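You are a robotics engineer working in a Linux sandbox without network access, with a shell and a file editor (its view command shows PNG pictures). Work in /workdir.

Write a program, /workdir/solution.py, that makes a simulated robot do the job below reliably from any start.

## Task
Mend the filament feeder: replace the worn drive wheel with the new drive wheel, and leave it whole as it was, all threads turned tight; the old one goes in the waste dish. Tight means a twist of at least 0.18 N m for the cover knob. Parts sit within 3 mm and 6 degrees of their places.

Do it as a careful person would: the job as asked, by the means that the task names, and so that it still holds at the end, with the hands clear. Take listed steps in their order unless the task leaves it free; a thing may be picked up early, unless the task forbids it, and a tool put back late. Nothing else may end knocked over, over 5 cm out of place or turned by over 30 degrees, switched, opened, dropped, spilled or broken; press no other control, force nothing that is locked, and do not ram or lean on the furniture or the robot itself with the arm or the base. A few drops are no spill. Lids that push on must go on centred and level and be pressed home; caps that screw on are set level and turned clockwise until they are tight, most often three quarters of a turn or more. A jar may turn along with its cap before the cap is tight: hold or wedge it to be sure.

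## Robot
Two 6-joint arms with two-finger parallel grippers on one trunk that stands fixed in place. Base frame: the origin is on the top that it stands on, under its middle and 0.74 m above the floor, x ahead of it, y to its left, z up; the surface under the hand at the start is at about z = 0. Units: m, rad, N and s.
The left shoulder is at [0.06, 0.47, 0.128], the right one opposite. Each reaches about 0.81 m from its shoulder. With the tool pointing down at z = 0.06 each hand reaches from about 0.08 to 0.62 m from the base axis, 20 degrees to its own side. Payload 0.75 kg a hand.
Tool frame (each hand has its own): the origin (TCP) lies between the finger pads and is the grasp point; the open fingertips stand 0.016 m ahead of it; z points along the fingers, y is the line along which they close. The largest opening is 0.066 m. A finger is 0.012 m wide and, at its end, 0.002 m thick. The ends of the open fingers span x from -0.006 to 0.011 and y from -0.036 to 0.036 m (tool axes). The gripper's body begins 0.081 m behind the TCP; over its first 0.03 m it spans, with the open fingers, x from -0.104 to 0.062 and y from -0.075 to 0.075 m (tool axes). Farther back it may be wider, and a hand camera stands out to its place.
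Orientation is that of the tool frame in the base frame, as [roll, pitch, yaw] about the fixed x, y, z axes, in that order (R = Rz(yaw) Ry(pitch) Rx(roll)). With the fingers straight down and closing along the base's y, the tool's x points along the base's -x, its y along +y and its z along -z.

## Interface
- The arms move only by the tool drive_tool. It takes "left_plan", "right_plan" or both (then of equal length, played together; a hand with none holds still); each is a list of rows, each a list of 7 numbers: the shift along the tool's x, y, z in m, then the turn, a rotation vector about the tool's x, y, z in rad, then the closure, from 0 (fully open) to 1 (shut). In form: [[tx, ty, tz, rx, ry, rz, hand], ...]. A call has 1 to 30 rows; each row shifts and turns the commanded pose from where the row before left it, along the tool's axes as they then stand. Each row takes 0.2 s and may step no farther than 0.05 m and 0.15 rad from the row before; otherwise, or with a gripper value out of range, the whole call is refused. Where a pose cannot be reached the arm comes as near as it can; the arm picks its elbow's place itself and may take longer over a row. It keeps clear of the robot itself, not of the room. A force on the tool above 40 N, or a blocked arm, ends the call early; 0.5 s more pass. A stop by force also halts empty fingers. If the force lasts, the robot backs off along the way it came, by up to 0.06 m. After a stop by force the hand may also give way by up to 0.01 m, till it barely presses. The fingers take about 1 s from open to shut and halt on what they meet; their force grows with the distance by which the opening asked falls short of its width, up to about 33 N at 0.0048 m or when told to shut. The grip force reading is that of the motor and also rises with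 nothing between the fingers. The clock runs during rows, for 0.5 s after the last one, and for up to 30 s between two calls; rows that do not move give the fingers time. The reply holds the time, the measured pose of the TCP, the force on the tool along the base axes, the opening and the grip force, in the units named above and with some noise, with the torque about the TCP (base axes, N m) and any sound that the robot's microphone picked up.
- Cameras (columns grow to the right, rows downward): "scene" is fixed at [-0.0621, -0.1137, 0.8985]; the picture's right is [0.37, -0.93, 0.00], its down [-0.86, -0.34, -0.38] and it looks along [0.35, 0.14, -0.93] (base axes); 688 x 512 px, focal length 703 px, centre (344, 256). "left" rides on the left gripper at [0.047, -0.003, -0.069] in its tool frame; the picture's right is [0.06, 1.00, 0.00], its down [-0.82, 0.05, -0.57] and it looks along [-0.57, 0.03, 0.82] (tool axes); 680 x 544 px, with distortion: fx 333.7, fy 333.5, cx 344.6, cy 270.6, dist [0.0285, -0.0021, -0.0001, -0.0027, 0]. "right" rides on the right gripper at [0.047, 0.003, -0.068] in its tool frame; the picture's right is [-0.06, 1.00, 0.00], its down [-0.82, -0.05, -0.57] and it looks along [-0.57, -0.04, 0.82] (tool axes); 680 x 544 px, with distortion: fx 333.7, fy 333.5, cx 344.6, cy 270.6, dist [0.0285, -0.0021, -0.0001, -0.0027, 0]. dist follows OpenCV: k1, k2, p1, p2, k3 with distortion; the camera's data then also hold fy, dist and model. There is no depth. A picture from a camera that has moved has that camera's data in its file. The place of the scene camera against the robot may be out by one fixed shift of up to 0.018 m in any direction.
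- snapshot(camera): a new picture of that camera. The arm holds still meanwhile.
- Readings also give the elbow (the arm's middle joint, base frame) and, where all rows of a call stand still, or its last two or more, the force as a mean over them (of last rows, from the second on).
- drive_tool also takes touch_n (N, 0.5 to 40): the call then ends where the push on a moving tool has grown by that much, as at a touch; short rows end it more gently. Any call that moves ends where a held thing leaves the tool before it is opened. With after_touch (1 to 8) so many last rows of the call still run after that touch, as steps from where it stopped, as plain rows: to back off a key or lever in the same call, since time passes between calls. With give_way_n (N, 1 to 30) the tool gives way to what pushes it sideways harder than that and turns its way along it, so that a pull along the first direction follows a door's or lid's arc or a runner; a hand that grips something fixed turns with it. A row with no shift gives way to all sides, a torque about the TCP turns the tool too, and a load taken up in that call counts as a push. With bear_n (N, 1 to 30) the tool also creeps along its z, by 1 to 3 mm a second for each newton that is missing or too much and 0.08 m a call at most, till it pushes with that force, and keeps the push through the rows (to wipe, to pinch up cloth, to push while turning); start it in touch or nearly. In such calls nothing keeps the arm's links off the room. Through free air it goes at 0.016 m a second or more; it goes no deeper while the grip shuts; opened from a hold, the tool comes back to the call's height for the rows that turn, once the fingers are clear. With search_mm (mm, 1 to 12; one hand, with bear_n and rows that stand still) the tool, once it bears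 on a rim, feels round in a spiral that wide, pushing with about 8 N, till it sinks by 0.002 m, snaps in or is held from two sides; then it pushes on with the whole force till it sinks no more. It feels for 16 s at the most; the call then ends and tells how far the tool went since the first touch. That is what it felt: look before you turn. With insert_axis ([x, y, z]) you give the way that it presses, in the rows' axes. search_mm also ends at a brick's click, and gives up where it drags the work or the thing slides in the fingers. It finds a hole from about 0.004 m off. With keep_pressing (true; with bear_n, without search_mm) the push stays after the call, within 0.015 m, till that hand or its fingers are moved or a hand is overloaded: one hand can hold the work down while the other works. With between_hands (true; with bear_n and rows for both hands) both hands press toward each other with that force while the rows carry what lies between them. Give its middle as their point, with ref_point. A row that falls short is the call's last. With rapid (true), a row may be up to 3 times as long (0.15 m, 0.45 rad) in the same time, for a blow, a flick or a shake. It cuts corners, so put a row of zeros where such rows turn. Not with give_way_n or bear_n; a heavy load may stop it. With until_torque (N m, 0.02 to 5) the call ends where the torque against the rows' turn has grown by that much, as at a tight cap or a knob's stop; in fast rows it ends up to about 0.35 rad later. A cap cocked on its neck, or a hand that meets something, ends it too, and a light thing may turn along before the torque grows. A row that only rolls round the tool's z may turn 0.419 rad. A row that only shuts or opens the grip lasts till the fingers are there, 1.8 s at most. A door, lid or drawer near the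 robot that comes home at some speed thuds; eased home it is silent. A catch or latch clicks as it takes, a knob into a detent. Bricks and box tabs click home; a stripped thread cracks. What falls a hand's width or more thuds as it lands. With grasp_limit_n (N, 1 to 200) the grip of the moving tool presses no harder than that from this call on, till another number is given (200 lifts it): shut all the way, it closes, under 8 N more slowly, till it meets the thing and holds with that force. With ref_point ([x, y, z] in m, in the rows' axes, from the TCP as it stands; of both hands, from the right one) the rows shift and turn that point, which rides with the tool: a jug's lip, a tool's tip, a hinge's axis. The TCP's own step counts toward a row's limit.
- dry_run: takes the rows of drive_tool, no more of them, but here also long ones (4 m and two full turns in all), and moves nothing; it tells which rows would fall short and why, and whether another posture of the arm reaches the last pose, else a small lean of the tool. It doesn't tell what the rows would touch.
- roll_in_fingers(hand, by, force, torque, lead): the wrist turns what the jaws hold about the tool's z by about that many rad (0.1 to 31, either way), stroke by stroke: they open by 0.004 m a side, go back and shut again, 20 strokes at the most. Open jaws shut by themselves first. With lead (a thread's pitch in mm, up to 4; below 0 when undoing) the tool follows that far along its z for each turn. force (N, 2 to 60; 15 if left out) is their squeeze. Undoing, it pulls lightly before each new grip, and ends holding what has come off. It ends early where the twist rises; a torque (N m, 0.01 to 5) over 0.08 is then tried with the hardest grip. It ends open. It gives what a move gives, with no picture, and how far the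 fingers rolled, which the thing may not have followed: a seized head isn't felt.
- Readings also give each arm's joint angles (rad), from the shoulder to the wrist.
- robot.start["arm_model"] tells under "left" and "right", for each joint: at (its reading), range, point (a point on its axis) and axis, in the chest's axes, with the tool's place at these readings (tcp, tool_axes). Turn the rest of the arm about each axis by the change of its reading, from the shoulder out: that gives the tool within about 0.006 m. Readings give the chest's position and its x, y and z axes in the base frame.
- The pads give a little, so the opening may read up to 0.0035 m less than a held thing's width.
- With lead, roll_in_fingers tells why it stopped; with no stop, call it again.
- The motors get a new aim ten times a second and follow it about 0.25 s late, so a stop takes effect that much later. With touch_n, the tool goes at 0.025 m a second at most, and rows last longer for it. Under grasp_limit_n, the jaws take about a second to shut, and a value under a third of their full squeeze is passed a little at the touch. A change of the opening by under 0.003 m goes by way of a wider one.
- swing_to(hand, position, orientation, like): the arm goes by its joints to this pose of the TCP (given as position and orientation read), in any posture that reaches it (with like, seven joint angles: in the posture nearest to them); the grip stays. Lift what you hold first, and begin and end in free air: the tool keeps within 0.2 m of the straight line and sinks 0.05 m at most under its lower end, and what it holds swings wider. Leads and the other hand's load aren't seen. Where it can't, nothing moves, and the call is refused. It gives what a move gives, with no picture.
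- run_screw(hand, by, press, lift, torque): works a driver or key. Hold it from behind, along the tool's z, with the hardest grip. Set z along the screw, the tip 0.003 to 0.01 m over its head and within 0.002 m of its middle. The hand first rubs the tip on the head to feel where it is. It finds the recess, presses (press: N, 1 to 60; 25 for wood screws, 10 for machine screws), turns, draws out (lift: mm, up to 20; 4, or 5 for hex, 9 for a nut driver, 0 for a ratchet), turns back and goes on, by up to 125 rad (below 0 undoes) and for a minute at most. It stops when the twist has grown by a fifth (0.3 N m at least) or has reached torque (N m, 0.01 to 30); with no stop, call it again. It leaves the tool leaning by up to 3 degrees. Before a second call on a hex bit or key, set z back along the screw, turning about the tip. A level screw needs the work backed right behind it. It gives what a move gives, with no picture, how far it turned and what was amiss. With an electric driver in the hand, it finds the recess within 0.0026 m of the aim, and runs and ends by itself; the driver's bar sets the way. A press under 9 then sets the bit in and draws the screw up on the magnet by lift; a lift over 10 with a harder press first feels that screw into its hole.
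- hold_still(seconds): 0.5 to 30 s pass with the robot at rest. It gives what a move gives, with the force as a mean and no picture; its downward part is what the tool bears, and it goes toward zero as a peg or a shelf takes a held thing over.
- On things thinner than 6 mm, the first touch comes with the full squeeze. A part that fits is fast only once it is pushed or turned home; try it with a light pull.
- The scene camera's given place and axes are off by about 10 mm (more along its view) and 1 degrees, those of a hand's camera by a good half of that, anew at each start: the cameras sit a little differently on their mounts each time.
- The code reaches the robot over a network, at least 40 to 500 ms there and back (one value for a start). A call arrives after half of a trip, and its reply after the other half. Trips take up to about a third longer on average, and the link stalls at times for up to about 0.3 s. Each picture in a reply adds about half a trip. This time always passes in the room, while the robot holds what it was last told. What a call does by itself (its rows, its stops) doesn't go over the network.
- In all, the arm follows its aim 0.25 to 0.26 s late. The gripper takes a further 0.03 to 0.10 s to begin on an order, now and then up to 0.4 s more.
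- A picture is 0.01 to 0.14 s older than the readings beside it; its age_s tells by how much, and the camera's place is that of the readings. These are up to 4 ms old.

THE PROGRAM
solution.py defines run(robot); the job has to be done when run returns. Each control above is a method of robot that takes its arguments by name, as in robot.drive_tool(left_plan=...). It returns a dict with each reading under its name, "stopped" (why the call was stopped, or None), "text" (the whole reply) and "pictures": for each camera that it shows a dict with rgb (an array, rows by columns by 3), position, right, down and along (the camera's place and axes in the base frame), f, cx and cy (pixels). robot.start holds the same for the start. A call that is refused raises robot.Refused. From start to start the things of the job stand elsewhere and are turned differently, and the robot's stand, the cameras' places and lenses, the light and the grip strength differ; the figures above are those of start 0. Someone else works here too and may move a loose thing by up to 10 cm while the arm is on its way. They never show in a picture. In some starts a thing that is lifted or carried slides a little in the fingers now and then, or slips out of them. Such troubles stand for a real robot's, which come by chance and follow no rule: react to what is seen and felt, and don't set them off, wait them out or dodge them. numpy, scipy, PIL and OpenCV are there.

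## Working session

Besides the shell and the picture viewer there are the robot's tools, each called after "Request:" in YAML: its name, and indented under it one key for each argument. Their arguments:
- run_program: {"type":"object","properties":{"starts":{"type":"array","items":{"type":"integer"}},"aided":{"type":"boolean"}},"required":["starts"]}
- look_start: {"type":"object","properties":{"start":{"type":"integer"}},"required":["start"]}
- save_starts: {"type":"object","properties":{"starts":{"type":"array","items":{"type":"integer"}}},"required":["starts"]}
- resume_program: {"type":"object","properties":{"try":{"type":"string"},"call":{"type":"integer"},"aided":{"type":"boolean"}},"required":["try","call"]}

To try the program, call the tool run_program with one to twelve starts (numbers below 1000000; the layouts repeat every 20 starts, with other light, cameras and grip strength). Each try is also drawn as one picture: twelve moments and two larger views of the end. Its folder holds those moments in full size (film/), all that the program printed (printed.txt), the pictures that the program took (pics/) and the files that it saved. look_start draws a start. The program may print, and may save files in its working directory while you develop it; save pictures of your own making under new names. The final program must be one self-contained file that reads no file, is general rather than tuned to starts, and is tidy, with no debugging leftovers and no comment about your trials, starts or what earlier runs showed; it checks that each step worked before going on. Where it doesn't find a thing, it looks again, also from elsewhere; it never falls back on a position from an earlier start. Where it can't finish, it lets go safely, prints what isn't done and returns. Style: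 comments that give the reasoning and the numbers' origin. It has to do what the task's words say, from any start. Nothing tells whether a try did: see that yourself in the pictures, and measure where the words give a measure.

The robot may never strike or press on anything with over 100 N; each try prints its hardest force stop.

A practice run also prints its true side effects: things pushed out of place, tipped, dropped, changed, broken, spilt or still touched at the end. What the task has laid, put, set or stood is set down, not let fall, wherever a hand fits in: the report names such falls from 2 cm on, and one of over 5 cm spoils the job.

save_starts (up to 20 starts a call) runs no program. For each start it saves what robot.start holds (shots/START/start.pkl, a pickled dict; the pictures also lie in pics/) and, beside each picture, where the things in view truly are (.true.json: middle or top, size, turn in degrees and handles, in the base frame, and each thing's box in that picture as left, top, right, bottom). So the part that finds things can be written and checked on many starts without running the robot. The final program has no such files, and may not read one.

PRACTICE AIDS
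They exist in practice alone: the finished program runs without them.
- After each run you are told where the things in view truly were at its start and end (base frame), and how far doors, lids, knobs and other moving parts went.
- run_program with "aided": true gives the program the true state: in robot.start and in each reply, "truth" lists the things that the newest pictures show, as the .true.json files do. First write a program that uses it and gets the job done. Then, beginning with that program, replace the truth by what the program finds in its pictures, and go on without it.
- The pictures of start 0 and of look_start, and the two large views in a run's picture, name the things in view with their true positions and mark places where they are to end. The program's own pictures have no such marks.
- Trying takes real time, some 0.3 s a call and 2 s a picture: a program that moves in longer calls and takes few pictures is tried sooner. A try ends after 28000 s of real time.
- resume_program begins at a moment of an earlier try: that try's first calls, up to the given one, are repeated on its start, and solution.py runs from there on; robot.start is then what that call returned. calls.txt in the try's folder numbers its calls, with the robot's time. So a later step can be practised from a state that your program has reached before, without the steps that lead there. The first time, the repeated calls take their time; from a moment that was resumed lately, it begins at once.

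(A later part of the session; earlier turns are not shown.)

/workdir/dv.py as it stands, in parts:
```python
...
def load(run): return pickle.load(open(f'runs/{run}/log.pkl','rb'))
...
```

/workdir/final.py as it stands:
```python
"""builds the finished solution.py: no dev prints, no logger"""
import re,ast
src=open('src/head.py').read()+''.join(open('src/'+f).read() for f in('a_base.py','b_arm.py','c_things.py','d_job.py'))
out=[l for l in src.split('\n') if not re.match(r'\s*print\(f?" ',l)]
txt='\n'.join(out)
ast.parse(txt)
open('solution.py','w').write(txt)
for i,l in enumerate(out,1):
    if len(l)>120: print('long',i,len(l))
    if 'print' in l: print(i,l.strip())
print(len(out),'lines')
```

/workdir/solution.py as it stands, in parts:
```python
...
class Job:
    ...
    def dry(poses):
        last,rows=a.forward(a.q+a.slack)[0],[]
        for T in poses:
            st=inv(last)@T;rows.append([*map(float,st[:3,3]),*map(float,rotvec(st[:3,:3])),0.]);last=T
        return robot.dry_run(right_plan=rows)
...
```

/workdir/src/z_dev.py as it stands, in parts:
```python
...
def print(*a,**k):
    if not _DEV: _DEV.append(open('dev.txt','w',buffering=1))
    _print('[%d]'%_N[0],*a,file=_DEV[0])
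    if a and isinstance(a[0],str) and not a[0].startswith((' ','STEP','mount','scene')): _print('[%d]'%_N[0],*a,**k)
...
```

View /workdir/runs/056_start817/film.png

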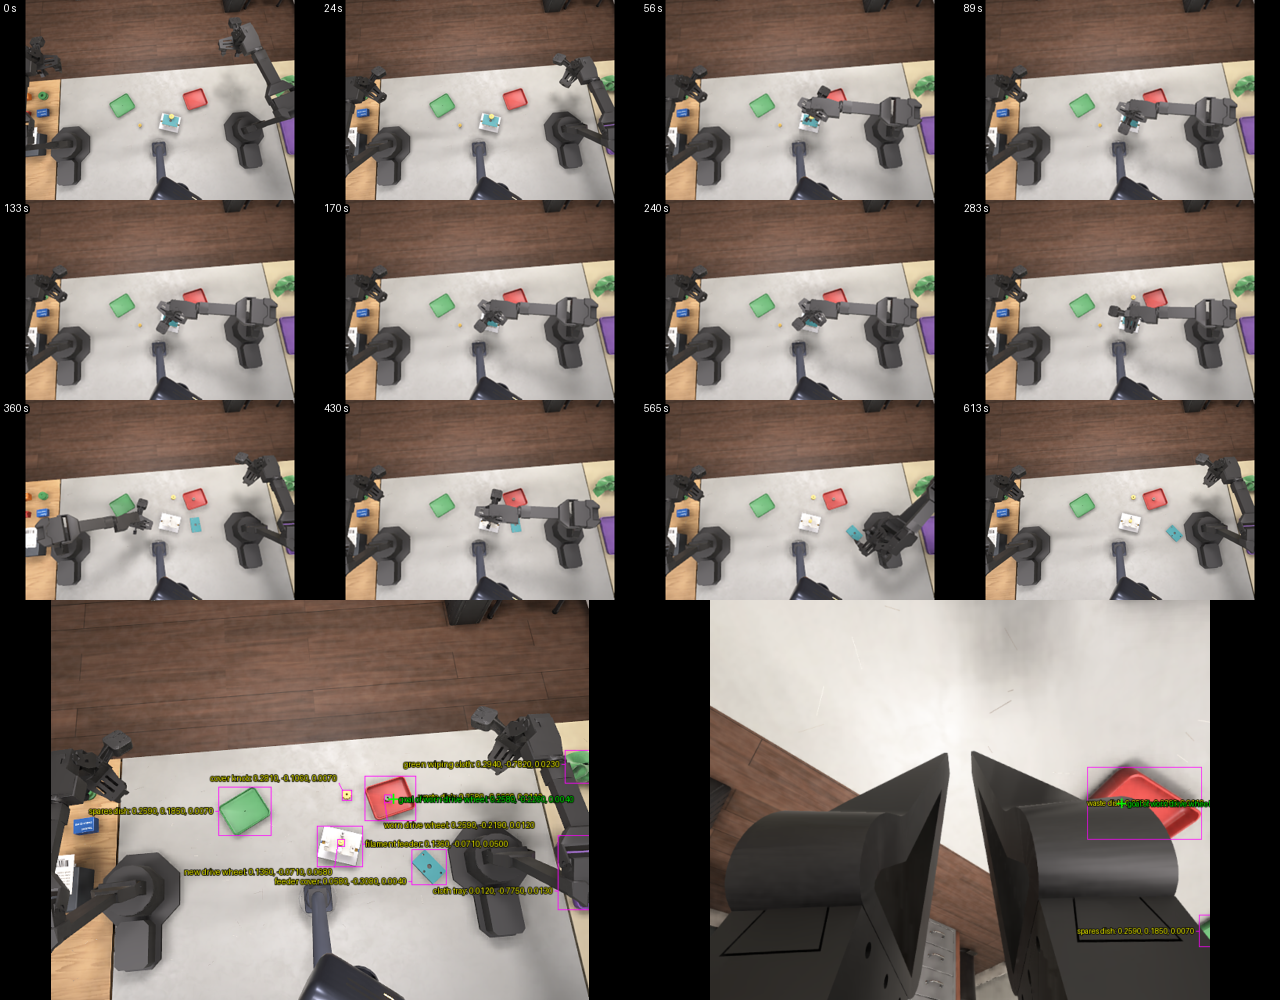

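```bash
cd /workdir && python3 final.py && wc -l solution.py && diff solution.py old/solution_055.py && echo same; python3 - <<'E'
import json
d=json.load(open('runs/057_start0/dry.json'))
for r in d:
    print(r[0],r[1],r[2],round(r[3],2),r[4],'|',r[5][:150].replace('\n',' '),'|',round(r[6],2) if r[6] is not None else None)
E
```

```text
1723 print(f"Trouble: {trouble}.")
1746 print(f"Giving up: {trouble}.")
1748 print("Not done: " + "; ".join(job.undone()) + "." if job.undone() else "Done.")
1749 lines
1748 solution.py
same
90 0.162 37 0.0 -45 | right hand would fall short: row 4, 5 (row 4: the arm would meet the robot's body; short by 0.063 m and 0.0 rad; no clear posture reaches the last pos | 0.63
90 0.162 37 0.0 -30 | right hand would fall short: row 4, 5 (row 4: the arm would meet the robot's body; short by 0.05 m and 0.0 rad; no clear posture reaches the last pose | 0.53
90 0.162 37 0.0 -15 | right hand would fall short: row 3, 4 (row 3: the arm would meet the robot's body; short by 0.032 m and 0.0 rad; no clear posture reaches the last pos | 0.43
90 0.162 37 0.0 0 | right hand would fall short: row 3 (row 3: the arm would meet the robot's body; short by 0.037 m and 0.0 rad; no clear posture reaches the last pose f | 0.34
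90 0.162 37 0.0 15 | every row is in reach | 0.64
90 0.162 37 0.0 30 | every row is in reach | 0.94
90 0.162 37 0.0 45 | every row is in reach | 1.22
90 0.162 37 3.14 -45 | every row is in reach | 1.75
90 0.162 37 3.14 -30 | every row is in reach | 1.45
90 0.162 37 3.14 -15 | every row is in reach | 1.13
90 0.162 37 3.14 0 | every row is in reach | 0.79
90 0.162 37 3.14 15 | right hand would fall short: row 10, 11 (row 10: the arm would meet the robot's body; short by 0.016 m and 0.0 rad; no clear posture reaches the last  | 0.88
90 0.162 37 3.14 30 | right hand would fall short: row 11, 12 (row 11: the arm would meet the robot's body; short by 0.037 m and 0.0 rad; no clear posture reaches the last  | 0.96
90 0.162 37 3.14 45 | right hand would fall short: row 12, 13 (row 12: the arm would meet the robot's body; short by 0.057 m and 0.0 rad; no clear posture reaches the last  | 1.05
90 0.162 0 0.0 -45 | right hand would fall short: row 7 (row 7: the arm would meet the robot's body; short by 0.033 m and 0.0 rad; no clear posture reaches the last pose f | 0.97
90 0.162 0 0.0 -30 | right hand would fall short: row 5, 6 (row 5: the arm would meet the robot's body; short by 0.015 m and 0.0 rad; no clear posture reaches the last pos | 0.83
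90 0.162 0 0.0 -15 | right hand would fall short: row 5, 6 (row 5: the arm would meet the robot's body; short by 0.019 m and 0.0 rad; no clear posture reaches the last pos | 0.69
90 0.162 0 0.0 0 | right hand would fall short: row 4, 5 (row 4: the arm would meet the robot's body; short by 0.016 m and 0.0 rad; no clear posture reaches the last pos | 0.57
90 0.162 0 0.0 15 | right hand would fall short: row 5, 6 (row 5: the arm would meet the robot's body; short by 0.013 m and 0.0 rad; no clear posture reaches the last pos | 0.65
90 0.162 0 0.0 30 | right hand would fall short: row 6 (row 6: the arm would meet the robot's body; short by 0.028 m and 0.0 rad; no clear posture reaches the last pose f | 0.74
90 0.162 0 0.0 45 | right hand would fall short: row 7 (row 7: the arm would meet the robot's body; short by 0.024 m and 0.0 rad; no clear posture reaches the last pose f | 0.84
90 0.162 0 3.14 -45 | right hand would fall short: row 11 (row 11: the arm would meet the robot's body; short by 0.011 m and 0.0 rad; no clear posture reaches the last pose | 0.97
90 0.162 0 3.14 -30 | right hand would fall short: row 10 (row 10: the arm would meet the robot's body; short by 0.009 m and 0.0 rad; no clear posture reaches the last pose | 0.83
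90 0.162 0 3.14 -15 | right hand would fall short: row 9 (row 9: the arm would meet the robot's body; short by 0.037 m and 0.0 rad; no clear posture reaches the last pose f | 0.69
90 0.162 0 3.14 0 | right hand would fall short: row 8, 9 (row 8: the arm would meet the robot's body; short by 0.011 m and 0.0 rad; no clear posture reaches the last pos | 0.57
90 0.162 0 3.14 15 | right hand would fall short: row 9, 10 (row 9: the arm would meet the robot's body; short by 0.017 m and 0.0 rad; no clear posture reaches the last po | 0.65
90 0.162 0 3.14 30 | right hand would fall short: row 9, 10 (row 9: the arm would meet the robot's body; short by 0.026 m and 0.0 rad; no clear posture reaches the last po | 0.74
90 0.162 0 3.14 45 | right hand would fall short: row 10, 11 (row 10: the arm would meet the robot's body; short by 0.015 m and 0.0 rad; no clear posture reaches the last  | 0.84
90 0.162 90 0.0 -45 | right hand would fall short: row 5, 6, 7 (row 5: the arm can't take that pose from this posture; short by 0.024 m and 0.175 rad; no clear posture reac | 0.28
90 0.162 90 0.0 -30 | right hand would fall short: row 5, 6 (row 5: the arm would meet the robot's body; short by 0.035 m and 0.0 rad; no clear posture reaches the last pos | 0.19
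90 0.162 90 0.0 -15 | right hand would fall short: row 5 (row 5: the arm would meet the robot's body; short by 0.041 m and 0.0 rad; no clear posture reaches the last pose f | 0.09
90 0.162 90 0.0 0 | every row is in reach | 0.0
90 0.162 90 0.0 15 | every row is in reach | 0.46
90 0.162 90 0.0 30 | every row is in reach | 0.9
90 0.162 90 0.0 45 | every row is in reach | 1.29
90 0.162 90 3.14 -45 | right hand would fall short: row 9, 10, 11 (row 9: joint 6 at its end (1 is at the shoulder); short by 0.007 m and 0.105 rad; no clear posture reaches | 2.39
90 0.162 90 3.14 -30 | right hand would fall short: row 9, 10, 11 (row 9: joint 6 at its end (1 is at the shoulder); short by 0.006 m and 0.087 rad; no clear posture reaches | 2.0
90 0.162 90 3.14 -15 | right hand would fall short: row 8, 9, 10 (row 8: joint 6 at its end (1 is at the shoulder); short by 0.005 m and 0.052 rad; no clear posture reaches  | 1.56
90 0.162 90 3.14 0 | right hand would fall short: row 7, 8, 9 (row 7: joint 6 at its end (1 is at the shoulder); short by 0.004 m and 0.052 rad; no clear posture reaches t | 1.1
90 0.162 90 3.14 15 | right hand would fall short: row 9, 10 (row 9: joint 6 at its end (1 is at the shoulder); short by 0.058 m and 0.017 rad; no clear posture reaches the | 1.19
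90 0.162 90 3.14 30 | right hand would fall short: row 10, 11 (row 10: the arm would meet the robot's body; short by 0.087 m and 0.0 rad; no clear posture reaches the last  | 1.28
90 0.162 90 3.14 45 | right hand would fall short: row 10, 11, 12 (row 10: the arm would meet the robot's body; short by 0.008 m and 0.14 rad; no clear posture reaches the  | 1.38
90 0.19 0 0.0 -45 | every row is in reach | 0.95
90 0.19 0 0.0 -30 | every row is in reach | 0.81
90 0.19 0 0.0 -15 | every row is in reach | 0.68
90 0.19 0 0.0 0 | every row is in reach | 0.56
90 0.19 0 0.0 15 | every row is in reach | 0.65
90 0.19 0 0.0 30 | every row is in reach | 0.74
90 0.19 0 0.0 45 | every row is in reach | 0.84
90 0.19 0 3.14 -45 | every row is in reach | 0.95
90 0.19 0 3.14 -30 | every row is in reach | 0.81
90 0.19 0 3.14 -15 | every row is in reach | 0.68
90 0.19 0 3.14 0 | every row is in reach | 0.56
90 0.19 0 3.14 15 | every row is in reach | 0.65
90 0.19 0 3.14 30 | every row is in reach | 0.74
90 0.19 0 3.14 45 | every row is in reach | 0.84
45 0.16 0 0.0 -45 | right hand would fall short: row 6, 7 (row 6: the arm would meet the robot's body; short by 0.084 m and 0.0 rad; no clear posture reaches the last pos | 0.58
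45 0.16 0 0.0 -30 | right hand would fall short: row 5, 6 (row 5: the arm would meet the robot's body; short by 0.053 m and 0.0 rad; no clear posture reaches the last pos | 0.48
45 0.16 0 0.0 -15 | right hand would fall short: row 5, 6 (row 5: the arm would meet the robot's body; short by 0.047 m and 0.0 rad; no clear posture reaches the last pos | 0.38
45 0.16 0 0.0 0 | right hand would fall short: row 4, 5 (row 4: the arm would meet the robot's body; short by 0.026 m and 0.0 rad; no clear posture reaches the last pos | 0.29
45 0.16 0 0.0 15 | right hand would fall short: row 6 (row 6: the arm would meet the robot's body; short by 0.021 m and 0.0 rad; no clear posture reaches the last pose f | 0.63
45 0.16 0 0.0 30 | every row is in reach | 0.96
45 0.16 0 0.0 45 | every row is in reach | 1.27
45 0.16 0 3.14 -45 | every row is in reach | 1.89
45 0.16 0 3.14 -30 | every row is in reach | 1.57
45 0.16 0 3.14 -15 | every row is in reach | 1.21
45 0.16 0 3.14 0 | right hand would fall short: row 9 (row 9: the arm would meet the robot's body; short by 0.038 m and 0.0 rad; no clear posture reaches the last pose f | 0.84
45 0.16 0 3.14 15 | right hand would fall short: row 9, 10 (row 9: the arm would meet the robot's body; short by 0.02 m and 0.0 rad; no clear posture reaches the last pos | 0.93
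45 0.16 0 3.14 30 | right hand would fall short: row 9, 10 (row 9: the arm would meet the robot's body; short by 0.036 m and 0.0 rad; no clear posture reaches the last po | 1.01
45 0.16 0 3.14 45 | right hand would fall short: row 10, 11 (row 10: the arm would meet the robot's body; short by 0.078 m and 0.0 rad; no clear posture reaches the last  | 1.1
45 0.16 135 0.0 -45 | right hand would fall short: row 9 (row 9: the arm would meet the robot's body; short by 0.024 m and 0.0 rad; no clear posture reaches the last pose f | 0.97
45 0.16 135 0.0 -30 | right hand would fall short: row 7, 8 (row 7: the arm would meet the robot's body; short by 0.012 m and 0.0 rad; no clear posture reaches the last pos | 0.83
45 0.16 135 0.0 -15 | right hand would fall short: row 6, 7 (row 6: the arm would meet the robot's body; short by 0.016 m and 0.0 rad; no clear posture reaches the last pos | 0.69
45 0.16 135 0.0 0 | right hand would fall short: row 6, 7 (row 6: the arm would meet the robot's body; short by 0.023 m and 0.0 rad; no clear posture reaches the last pos | 0.57
45 0.16 135 0.0 15 | right hand would fall short: row 6, 7 (row 6: the arm would meet the robot's body; short by 0.016 m and 0.0 rad; no clear posture reaches the last pos | 0.65
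45 0.16 135 0.0 30 | right hand would fall short: row 7, 8 (row 7: the arm would meet the robot's body; short by 0.013 m and 0.0 rad; no clear posture reaches the last pos | 0.74
45 0.16 135 0.0 45 | right hand would fall short: row 9 (row 9: the arm would meet the robot's body; short by 0.034 m and 0.0 rad; no clear posture reaches the last pose f | 0.84
45 0.16 135 3.14 -45 | right hand would fall short: row 9 (row 9: the arm would meet the robot's body; short by 0.012 m and 0.0 rad; no clear posture reaches the last pose f | 0.97
45 0.16 135 3.14 -30 | right hand would fall short: row 9 (row 9: the arm would meet the robot's body; short by 0.04 m and 0.0 rad; no clear posture reaches the last pose fr | 0.83
45 0.16 135 3.14 -15 | right hand would fall short: row 7, 8 (row 7: the arm would meet the robot's body; short by 0.011 m and 0.0 rad; no clear posture reaches the last pos | 0.69
45 0.16 135 3.14 0 | right hand would fall short: row 6, 7 (row 6: the arm would meet the robot's body; short by 0.015 m and 0.0 rad; no clear posture reaches the last pos | 0.57
45 0.16 135 3.14 15 | right hand would fall short: row 7, 8 (row 7: the arm would meet the robot's body; short by 0.015 m and 0.0 rad; no clear posture reaches the last pos | 0.65
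45 0.16 135 3.14 30 | right hand would fall short: row 8, 9 (row 8: the arm would meet the robot's body; short by 0.023 m and 0.0 rad; no clear posture reaches the last pos | 0.74
45 0.16 135 3.14 45 | right hand would fall short: row 9 (row 9: the arm would meet the robot's body; short by 0.043 m and 0.0 rad; no clear posture reaches the last pose f | 0.84
90 0.14 90 0.0 -45 | right hand would fall short: row 5, 6, 7 (row 5: the arm can't take that pose from this posture; short by 0.035 m and 0.227 rad; no clear posture reac | 0.28
90 0.14 90 0.0 -30 | right hand would fall short: row 5, 6 (row 5: the arm would meet the robot's body; short by 0.059 m and 0.0 rad; no clear posture reaches the last pos | 0.19
90 0.14 90 0.0 -15 | right hand would fall short: row 4, 5 (row 4: the arm would meet the robot's body; short by 0.041 m and 0.0 rad; no clear posture reaches the last pos | 0.09
90 0.14 90 0.0 0 | right hand would fall short: row 4 (row 4: the arm would meet the robot's body; short by 0.032 m and 0.0 rad; no clear posture reaches the last pose f | 0.0
90 0.14 90 0.0 15 | every row is in reach | 0.46
90 0.14 90 0.0 30 | every row is in reach | 0.9
90 0.14 90 0.0 45 | every row is in reach | 1.29
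90 0.14 90 3.14 -45 | right hand would fall short: row 9, 10, 11 (row 9: joint 6 at its end (1 is at the shoulder); short by 0.007 m and 0.105 rad; no clear posture reaches | 2.39
90 0.14 90 3.14 -30 | right hand would fall short: row 9, 10, 11 (row 9: joint 6 at its end (1 is at the shoulder); short by 0.006 m and 0.087 rad; no clear posture reaches | 2.0
90 0.14 90 3.14 -15 | right hand would fall short: row 8, 9, 10 (row 8: joint 6 at its end (1 is at the shoulder); short by 0.005 m and 0.052 rad; no clear posture reaches  | 1.56
90 0.14 90 3.14 0 | right hand would fall short: row 7, 8, 9 (row 7: joint 6 at its end (1 is at the shoulder); short by 0.003 m and 0.052 rad; no clear posture reaches t | 1.1
90 0.14 90 3.14 15 | right hand would fall short: row 9, 10 (row 9: the arm would meet the robot's body; short by 0.058 m and 0.0 rad; no clear posture reaches the last po | 1.19
90 0.14 90 3.14 30 | right hand would fall short: row 10, 11 (row 10: the arm would meet the robot's body; short by 0.096 m and 0.0 rad; no clear posture reaches the last  | 1.28
90 0.14 90 3.14 45 | right hand would fall short: row 9, 10, 11, 12 (row 9: the arm would meet the robot's body; short by 0.011 m and 0.192 rad; no clear posture reaches t | 1.38
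90 0.14 37 0.0 -45 | right hand would fall short: row 4, 5 (row 4: the arm would meet the robot's body; short by 0.092 m and 0.0 rad; no clear posture reaches the last pos | 0.63
90 0.14 37 0.0 -30 | right hand would fall short: row 4, 5 (row 4: the arm would meet the robot's body; short by 0.062 m and 0.0 rad; no clear posture reaches the last pos | 0.54
90 0.14 37 0.0 -15 | right hand would fall short: row 3, 4 (row 3: the arm would meet the robot's body; short by 0.054 m and 0.0 rad; no clear posture reaches the last pos | 0.44
90 0.14 37 0.0 0 | right hand would fall short: row 2, 3 (row 2: the arm would meet the robot's body; short by 0.051 m and 0.0 rad; no clear posture reaches the last pos | 0.34
90 0.14 37 0.0 15 | right hand would fall short: row 4 (row 4: the arm would meet the robot's body; short by 0.037 m and 0.0 rad; no clear posture reaches the last pose f | 0.64
90 0.14 37 0.0 30 | right hand would fall short: row 5 (row 5: the arm would meet the robot's body; short by 0.018 m and 0.0 rad; no clear posture reaches the last pose f | 0.94
90 0.14 37 0.0 45 | every row is in reach | 1.22
90 0.14 37 3.14 -45 | every row is in reach | 1.76
90 0.14 37 3.14 -30 | every row is in reach | 1.46
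90 0.14 37 3.14 -15 | right hand would fall short: row 11 (row 11: the arm would meet the robot's body; short by 0.023 m and 0.0 rad; no clear posture reaches the last pose | 1.13
90 0.14 37 3.14 0 | right hand would fall short: row 10, 11 (row 10: the arm would meet the robot's body; short by 0.01 m and 0.0 rad; no clear posture reaches the last p | 0.79
90 0.14 37 3.14 15 | right hand would fall short: row 10, 11 (row 10: the arm would meet the robot's body; short by 0.038 m and 0.0 rad; no clear posture reaches the last  | 0.88
90 0.14 37 3.14 30 | right hand would fall short: row 11, 12 (row 11: the arm would meet the robot's body; short by 0.061 m and 0.0 rad; no clear posture reaches the last  | 0.96
90 0.14 37 3.14 45 | right hand would fall short: row 12, 13 (row 12: the arm would meet the robot's body; short by 0.09 m and 0.0 rad; no clear posture reaches the last p | 1.05
120 0.17 30 0.0 -45 | right hand would fall short: row 5, 6 (row 5: the arm would meet the robot's body; short by 0.045 m and 0.0 rad; no clear posture reaches the last pos | 0.96
120 0.17 30 0.0 -30 | right hand would fall short: row 4, 5 (row 4: the arm would meet the robot's body; short by 0.019 m and 0.0 rad; no clear posture reaches the last pos | 0.82
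120 0.17 30 0.0 -15 | right hand would fall short: row 4 (row 4: the arm would meet the robot's body; short by 0.042 m and 0.0 rad; no clear posture reaches the last pose f | 0.69
120 0.17 30 0.0 0 | right hand would fall short: row 3, 4 (row 3: the arm would meet the robot's body; short by 0.006 m and 0.0 rad; no clear posture reaches the last pos | 0.57
120 0.17 30 0.0 15 | right hand would fall short: row 3, 4 (row 3: the arm would meet the robot's body; short by 0.006 m and 0.0 rad; no clear posture reaches the last pos | 0.65
120 0.17 30 0.0 30 | right hand would fall short: row 4, 5 (row 4: the arm would meet the robot's body; short by 0.004 m and 0.0 rad; no clear posture reaches the last pos | 0.74
120 0.17 30 0.0 45 | right hand would fall short: row 6 (row 6: the arm would meet the robot's body; short by 0.021 m and 0.0 rad; no clear posture reaches the last pose f | 0.84
120 0.17 30 3.14 -45 | every row is in reach | 0.96
120 0.17 30 3.14 -30 | right hand would fall short: row 12 (row 12: the arm would meet the robot's body; short by 0.032 m and 0.0 rad; no clear posture reaches the last pose | 0.82
120 0.17 30 3.14 -15 | right hand would fall short: row 10, 11 (row 10: the arm would meet the robot's body; short by 0.003 m and 0.0 rad; no clear posture reaches the last  | 0.69
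120 0.17 30 3.14 0 | right hand would fall short: row 10 (row 10: the arm would meet the robot's body; short by 0.04 m and 0.0 rad; no clear posture reaches the last pose  | 0.57
120 0.17 30 3.14 15 | right hand would fall short: row 10, 11 (row 10: the arm would meet the robot's body; short by 0.005 m and 0.0 rad; no clear posture reaches the last  | 0.65
120 0.17 30 3.14 30 | right hand would fall short: row 12 (row 12: the arm would meet the robot's body; short by 0.04 m and 0.0 rad; no clear posture reaches the last pose  | 0.74
120 0.17 30 3.14 45 | right hand would fall short: row 11, 12 (row 11: the arm would meet the robot's body; short by 0.036 m and 0.0 rad; no clear posture reaches the last  | 0.84
0 0.16 90 0.0 -45 | right hand would fall short: row 7 (row 7: the arm would meet the robot's body; short by 0.037 m and 0.0 rad; no clear posture reaches the last pose f | 0.97
0 0.16 90 0.0 -30 | right hand would fall short: row 5, 6 (row 5: the arm would meet the robot's body; short by 0.008 m and 0.0 rad; no clear posture reaches the last pos | 0.83
0 0.16 90 0.0 -15 | right hand would fall short: row 4, 5 (row 4: the arm would meet the robot's body; short by 0.007 m and 0.0 rad; no clear posture reaches the last pos | 0.69
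0 0.16 90 0.0 0 | right hand would fall short: row 3, 4 (row 3: the arm would meet the robot's body; short by 0.007 m and 0.0 rad; no clear posture reaches the last pos | 0.57
0 0.16 90 0.0 15 | right hand would fall short: row 4, 5 (row 4: the arm would meet the robot's body; short by 0.006 m and 0.0 rad; no clear posture reaches the last pos | 0.65
0 0.16 90 0.0 30 | right hand would fall short: row 5, 6 (row 5: the arm would meet the robot's body; short by 0.01 m and 0.0 rad; no clear posture reaches the last pose | 0.74
0 0.16 90 0.0 45 | right hand would fall short: row 6, 7 (row 6: the arm would meet the robot's body; short by 0.007 m and 0.0 rad; no clear posture reaches the last pos | 0.84
0 0.16 90 3.14 -45 | right hand would fall short: row 11 (row 11: the arm would meet the robot's body; short by 0.037 m and 0.0 rad; no clear posture reaches the last pose | 0.97
0 0.16 90 3.14 -30 | right hand would fall short: row 11 (row 11: the arm would meet the robot's body; short by 0.035 m and 0.0 rad; no clear posture reaches the last pose | 0.83
0 0.16 90 3.14 -15 | right hand would fall short: row 10 (row 10: the arm would meet the robot's body; short by 0.038 m and 0.0 rad; no clear posture reaches the last pose | 0.69
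0 0.16 90 3.14 0 | right hand would fall short: row 9 (row 9: the arm would meet the robot's body; short by 0.038 m and 0.0 rad; no clear posture reaches the last pose f | 0.57
0 0.16 90 3.14 15 | right hand would fall short: row 9, 10 (row 9: the arm would meet the robot's body; short by 0.01 m and 0.0 rad; no clear posture reaches the last pos | 0.65
0 0.16 90 3.14 30 | right hand would fall short: row 10, 11 (row 10: the arm would meet the robot's body; short by 0.016 m and 0.0 rad; no clear posture reaches the last  | 0.74
0 0.16 90 3.14 45 | right hand would fall short: row 11, 12 (row 11: the arm would meet the robot's body; short by 0.015 m and 0.0 rad; no clear posture reaches the last  | 0.84
```

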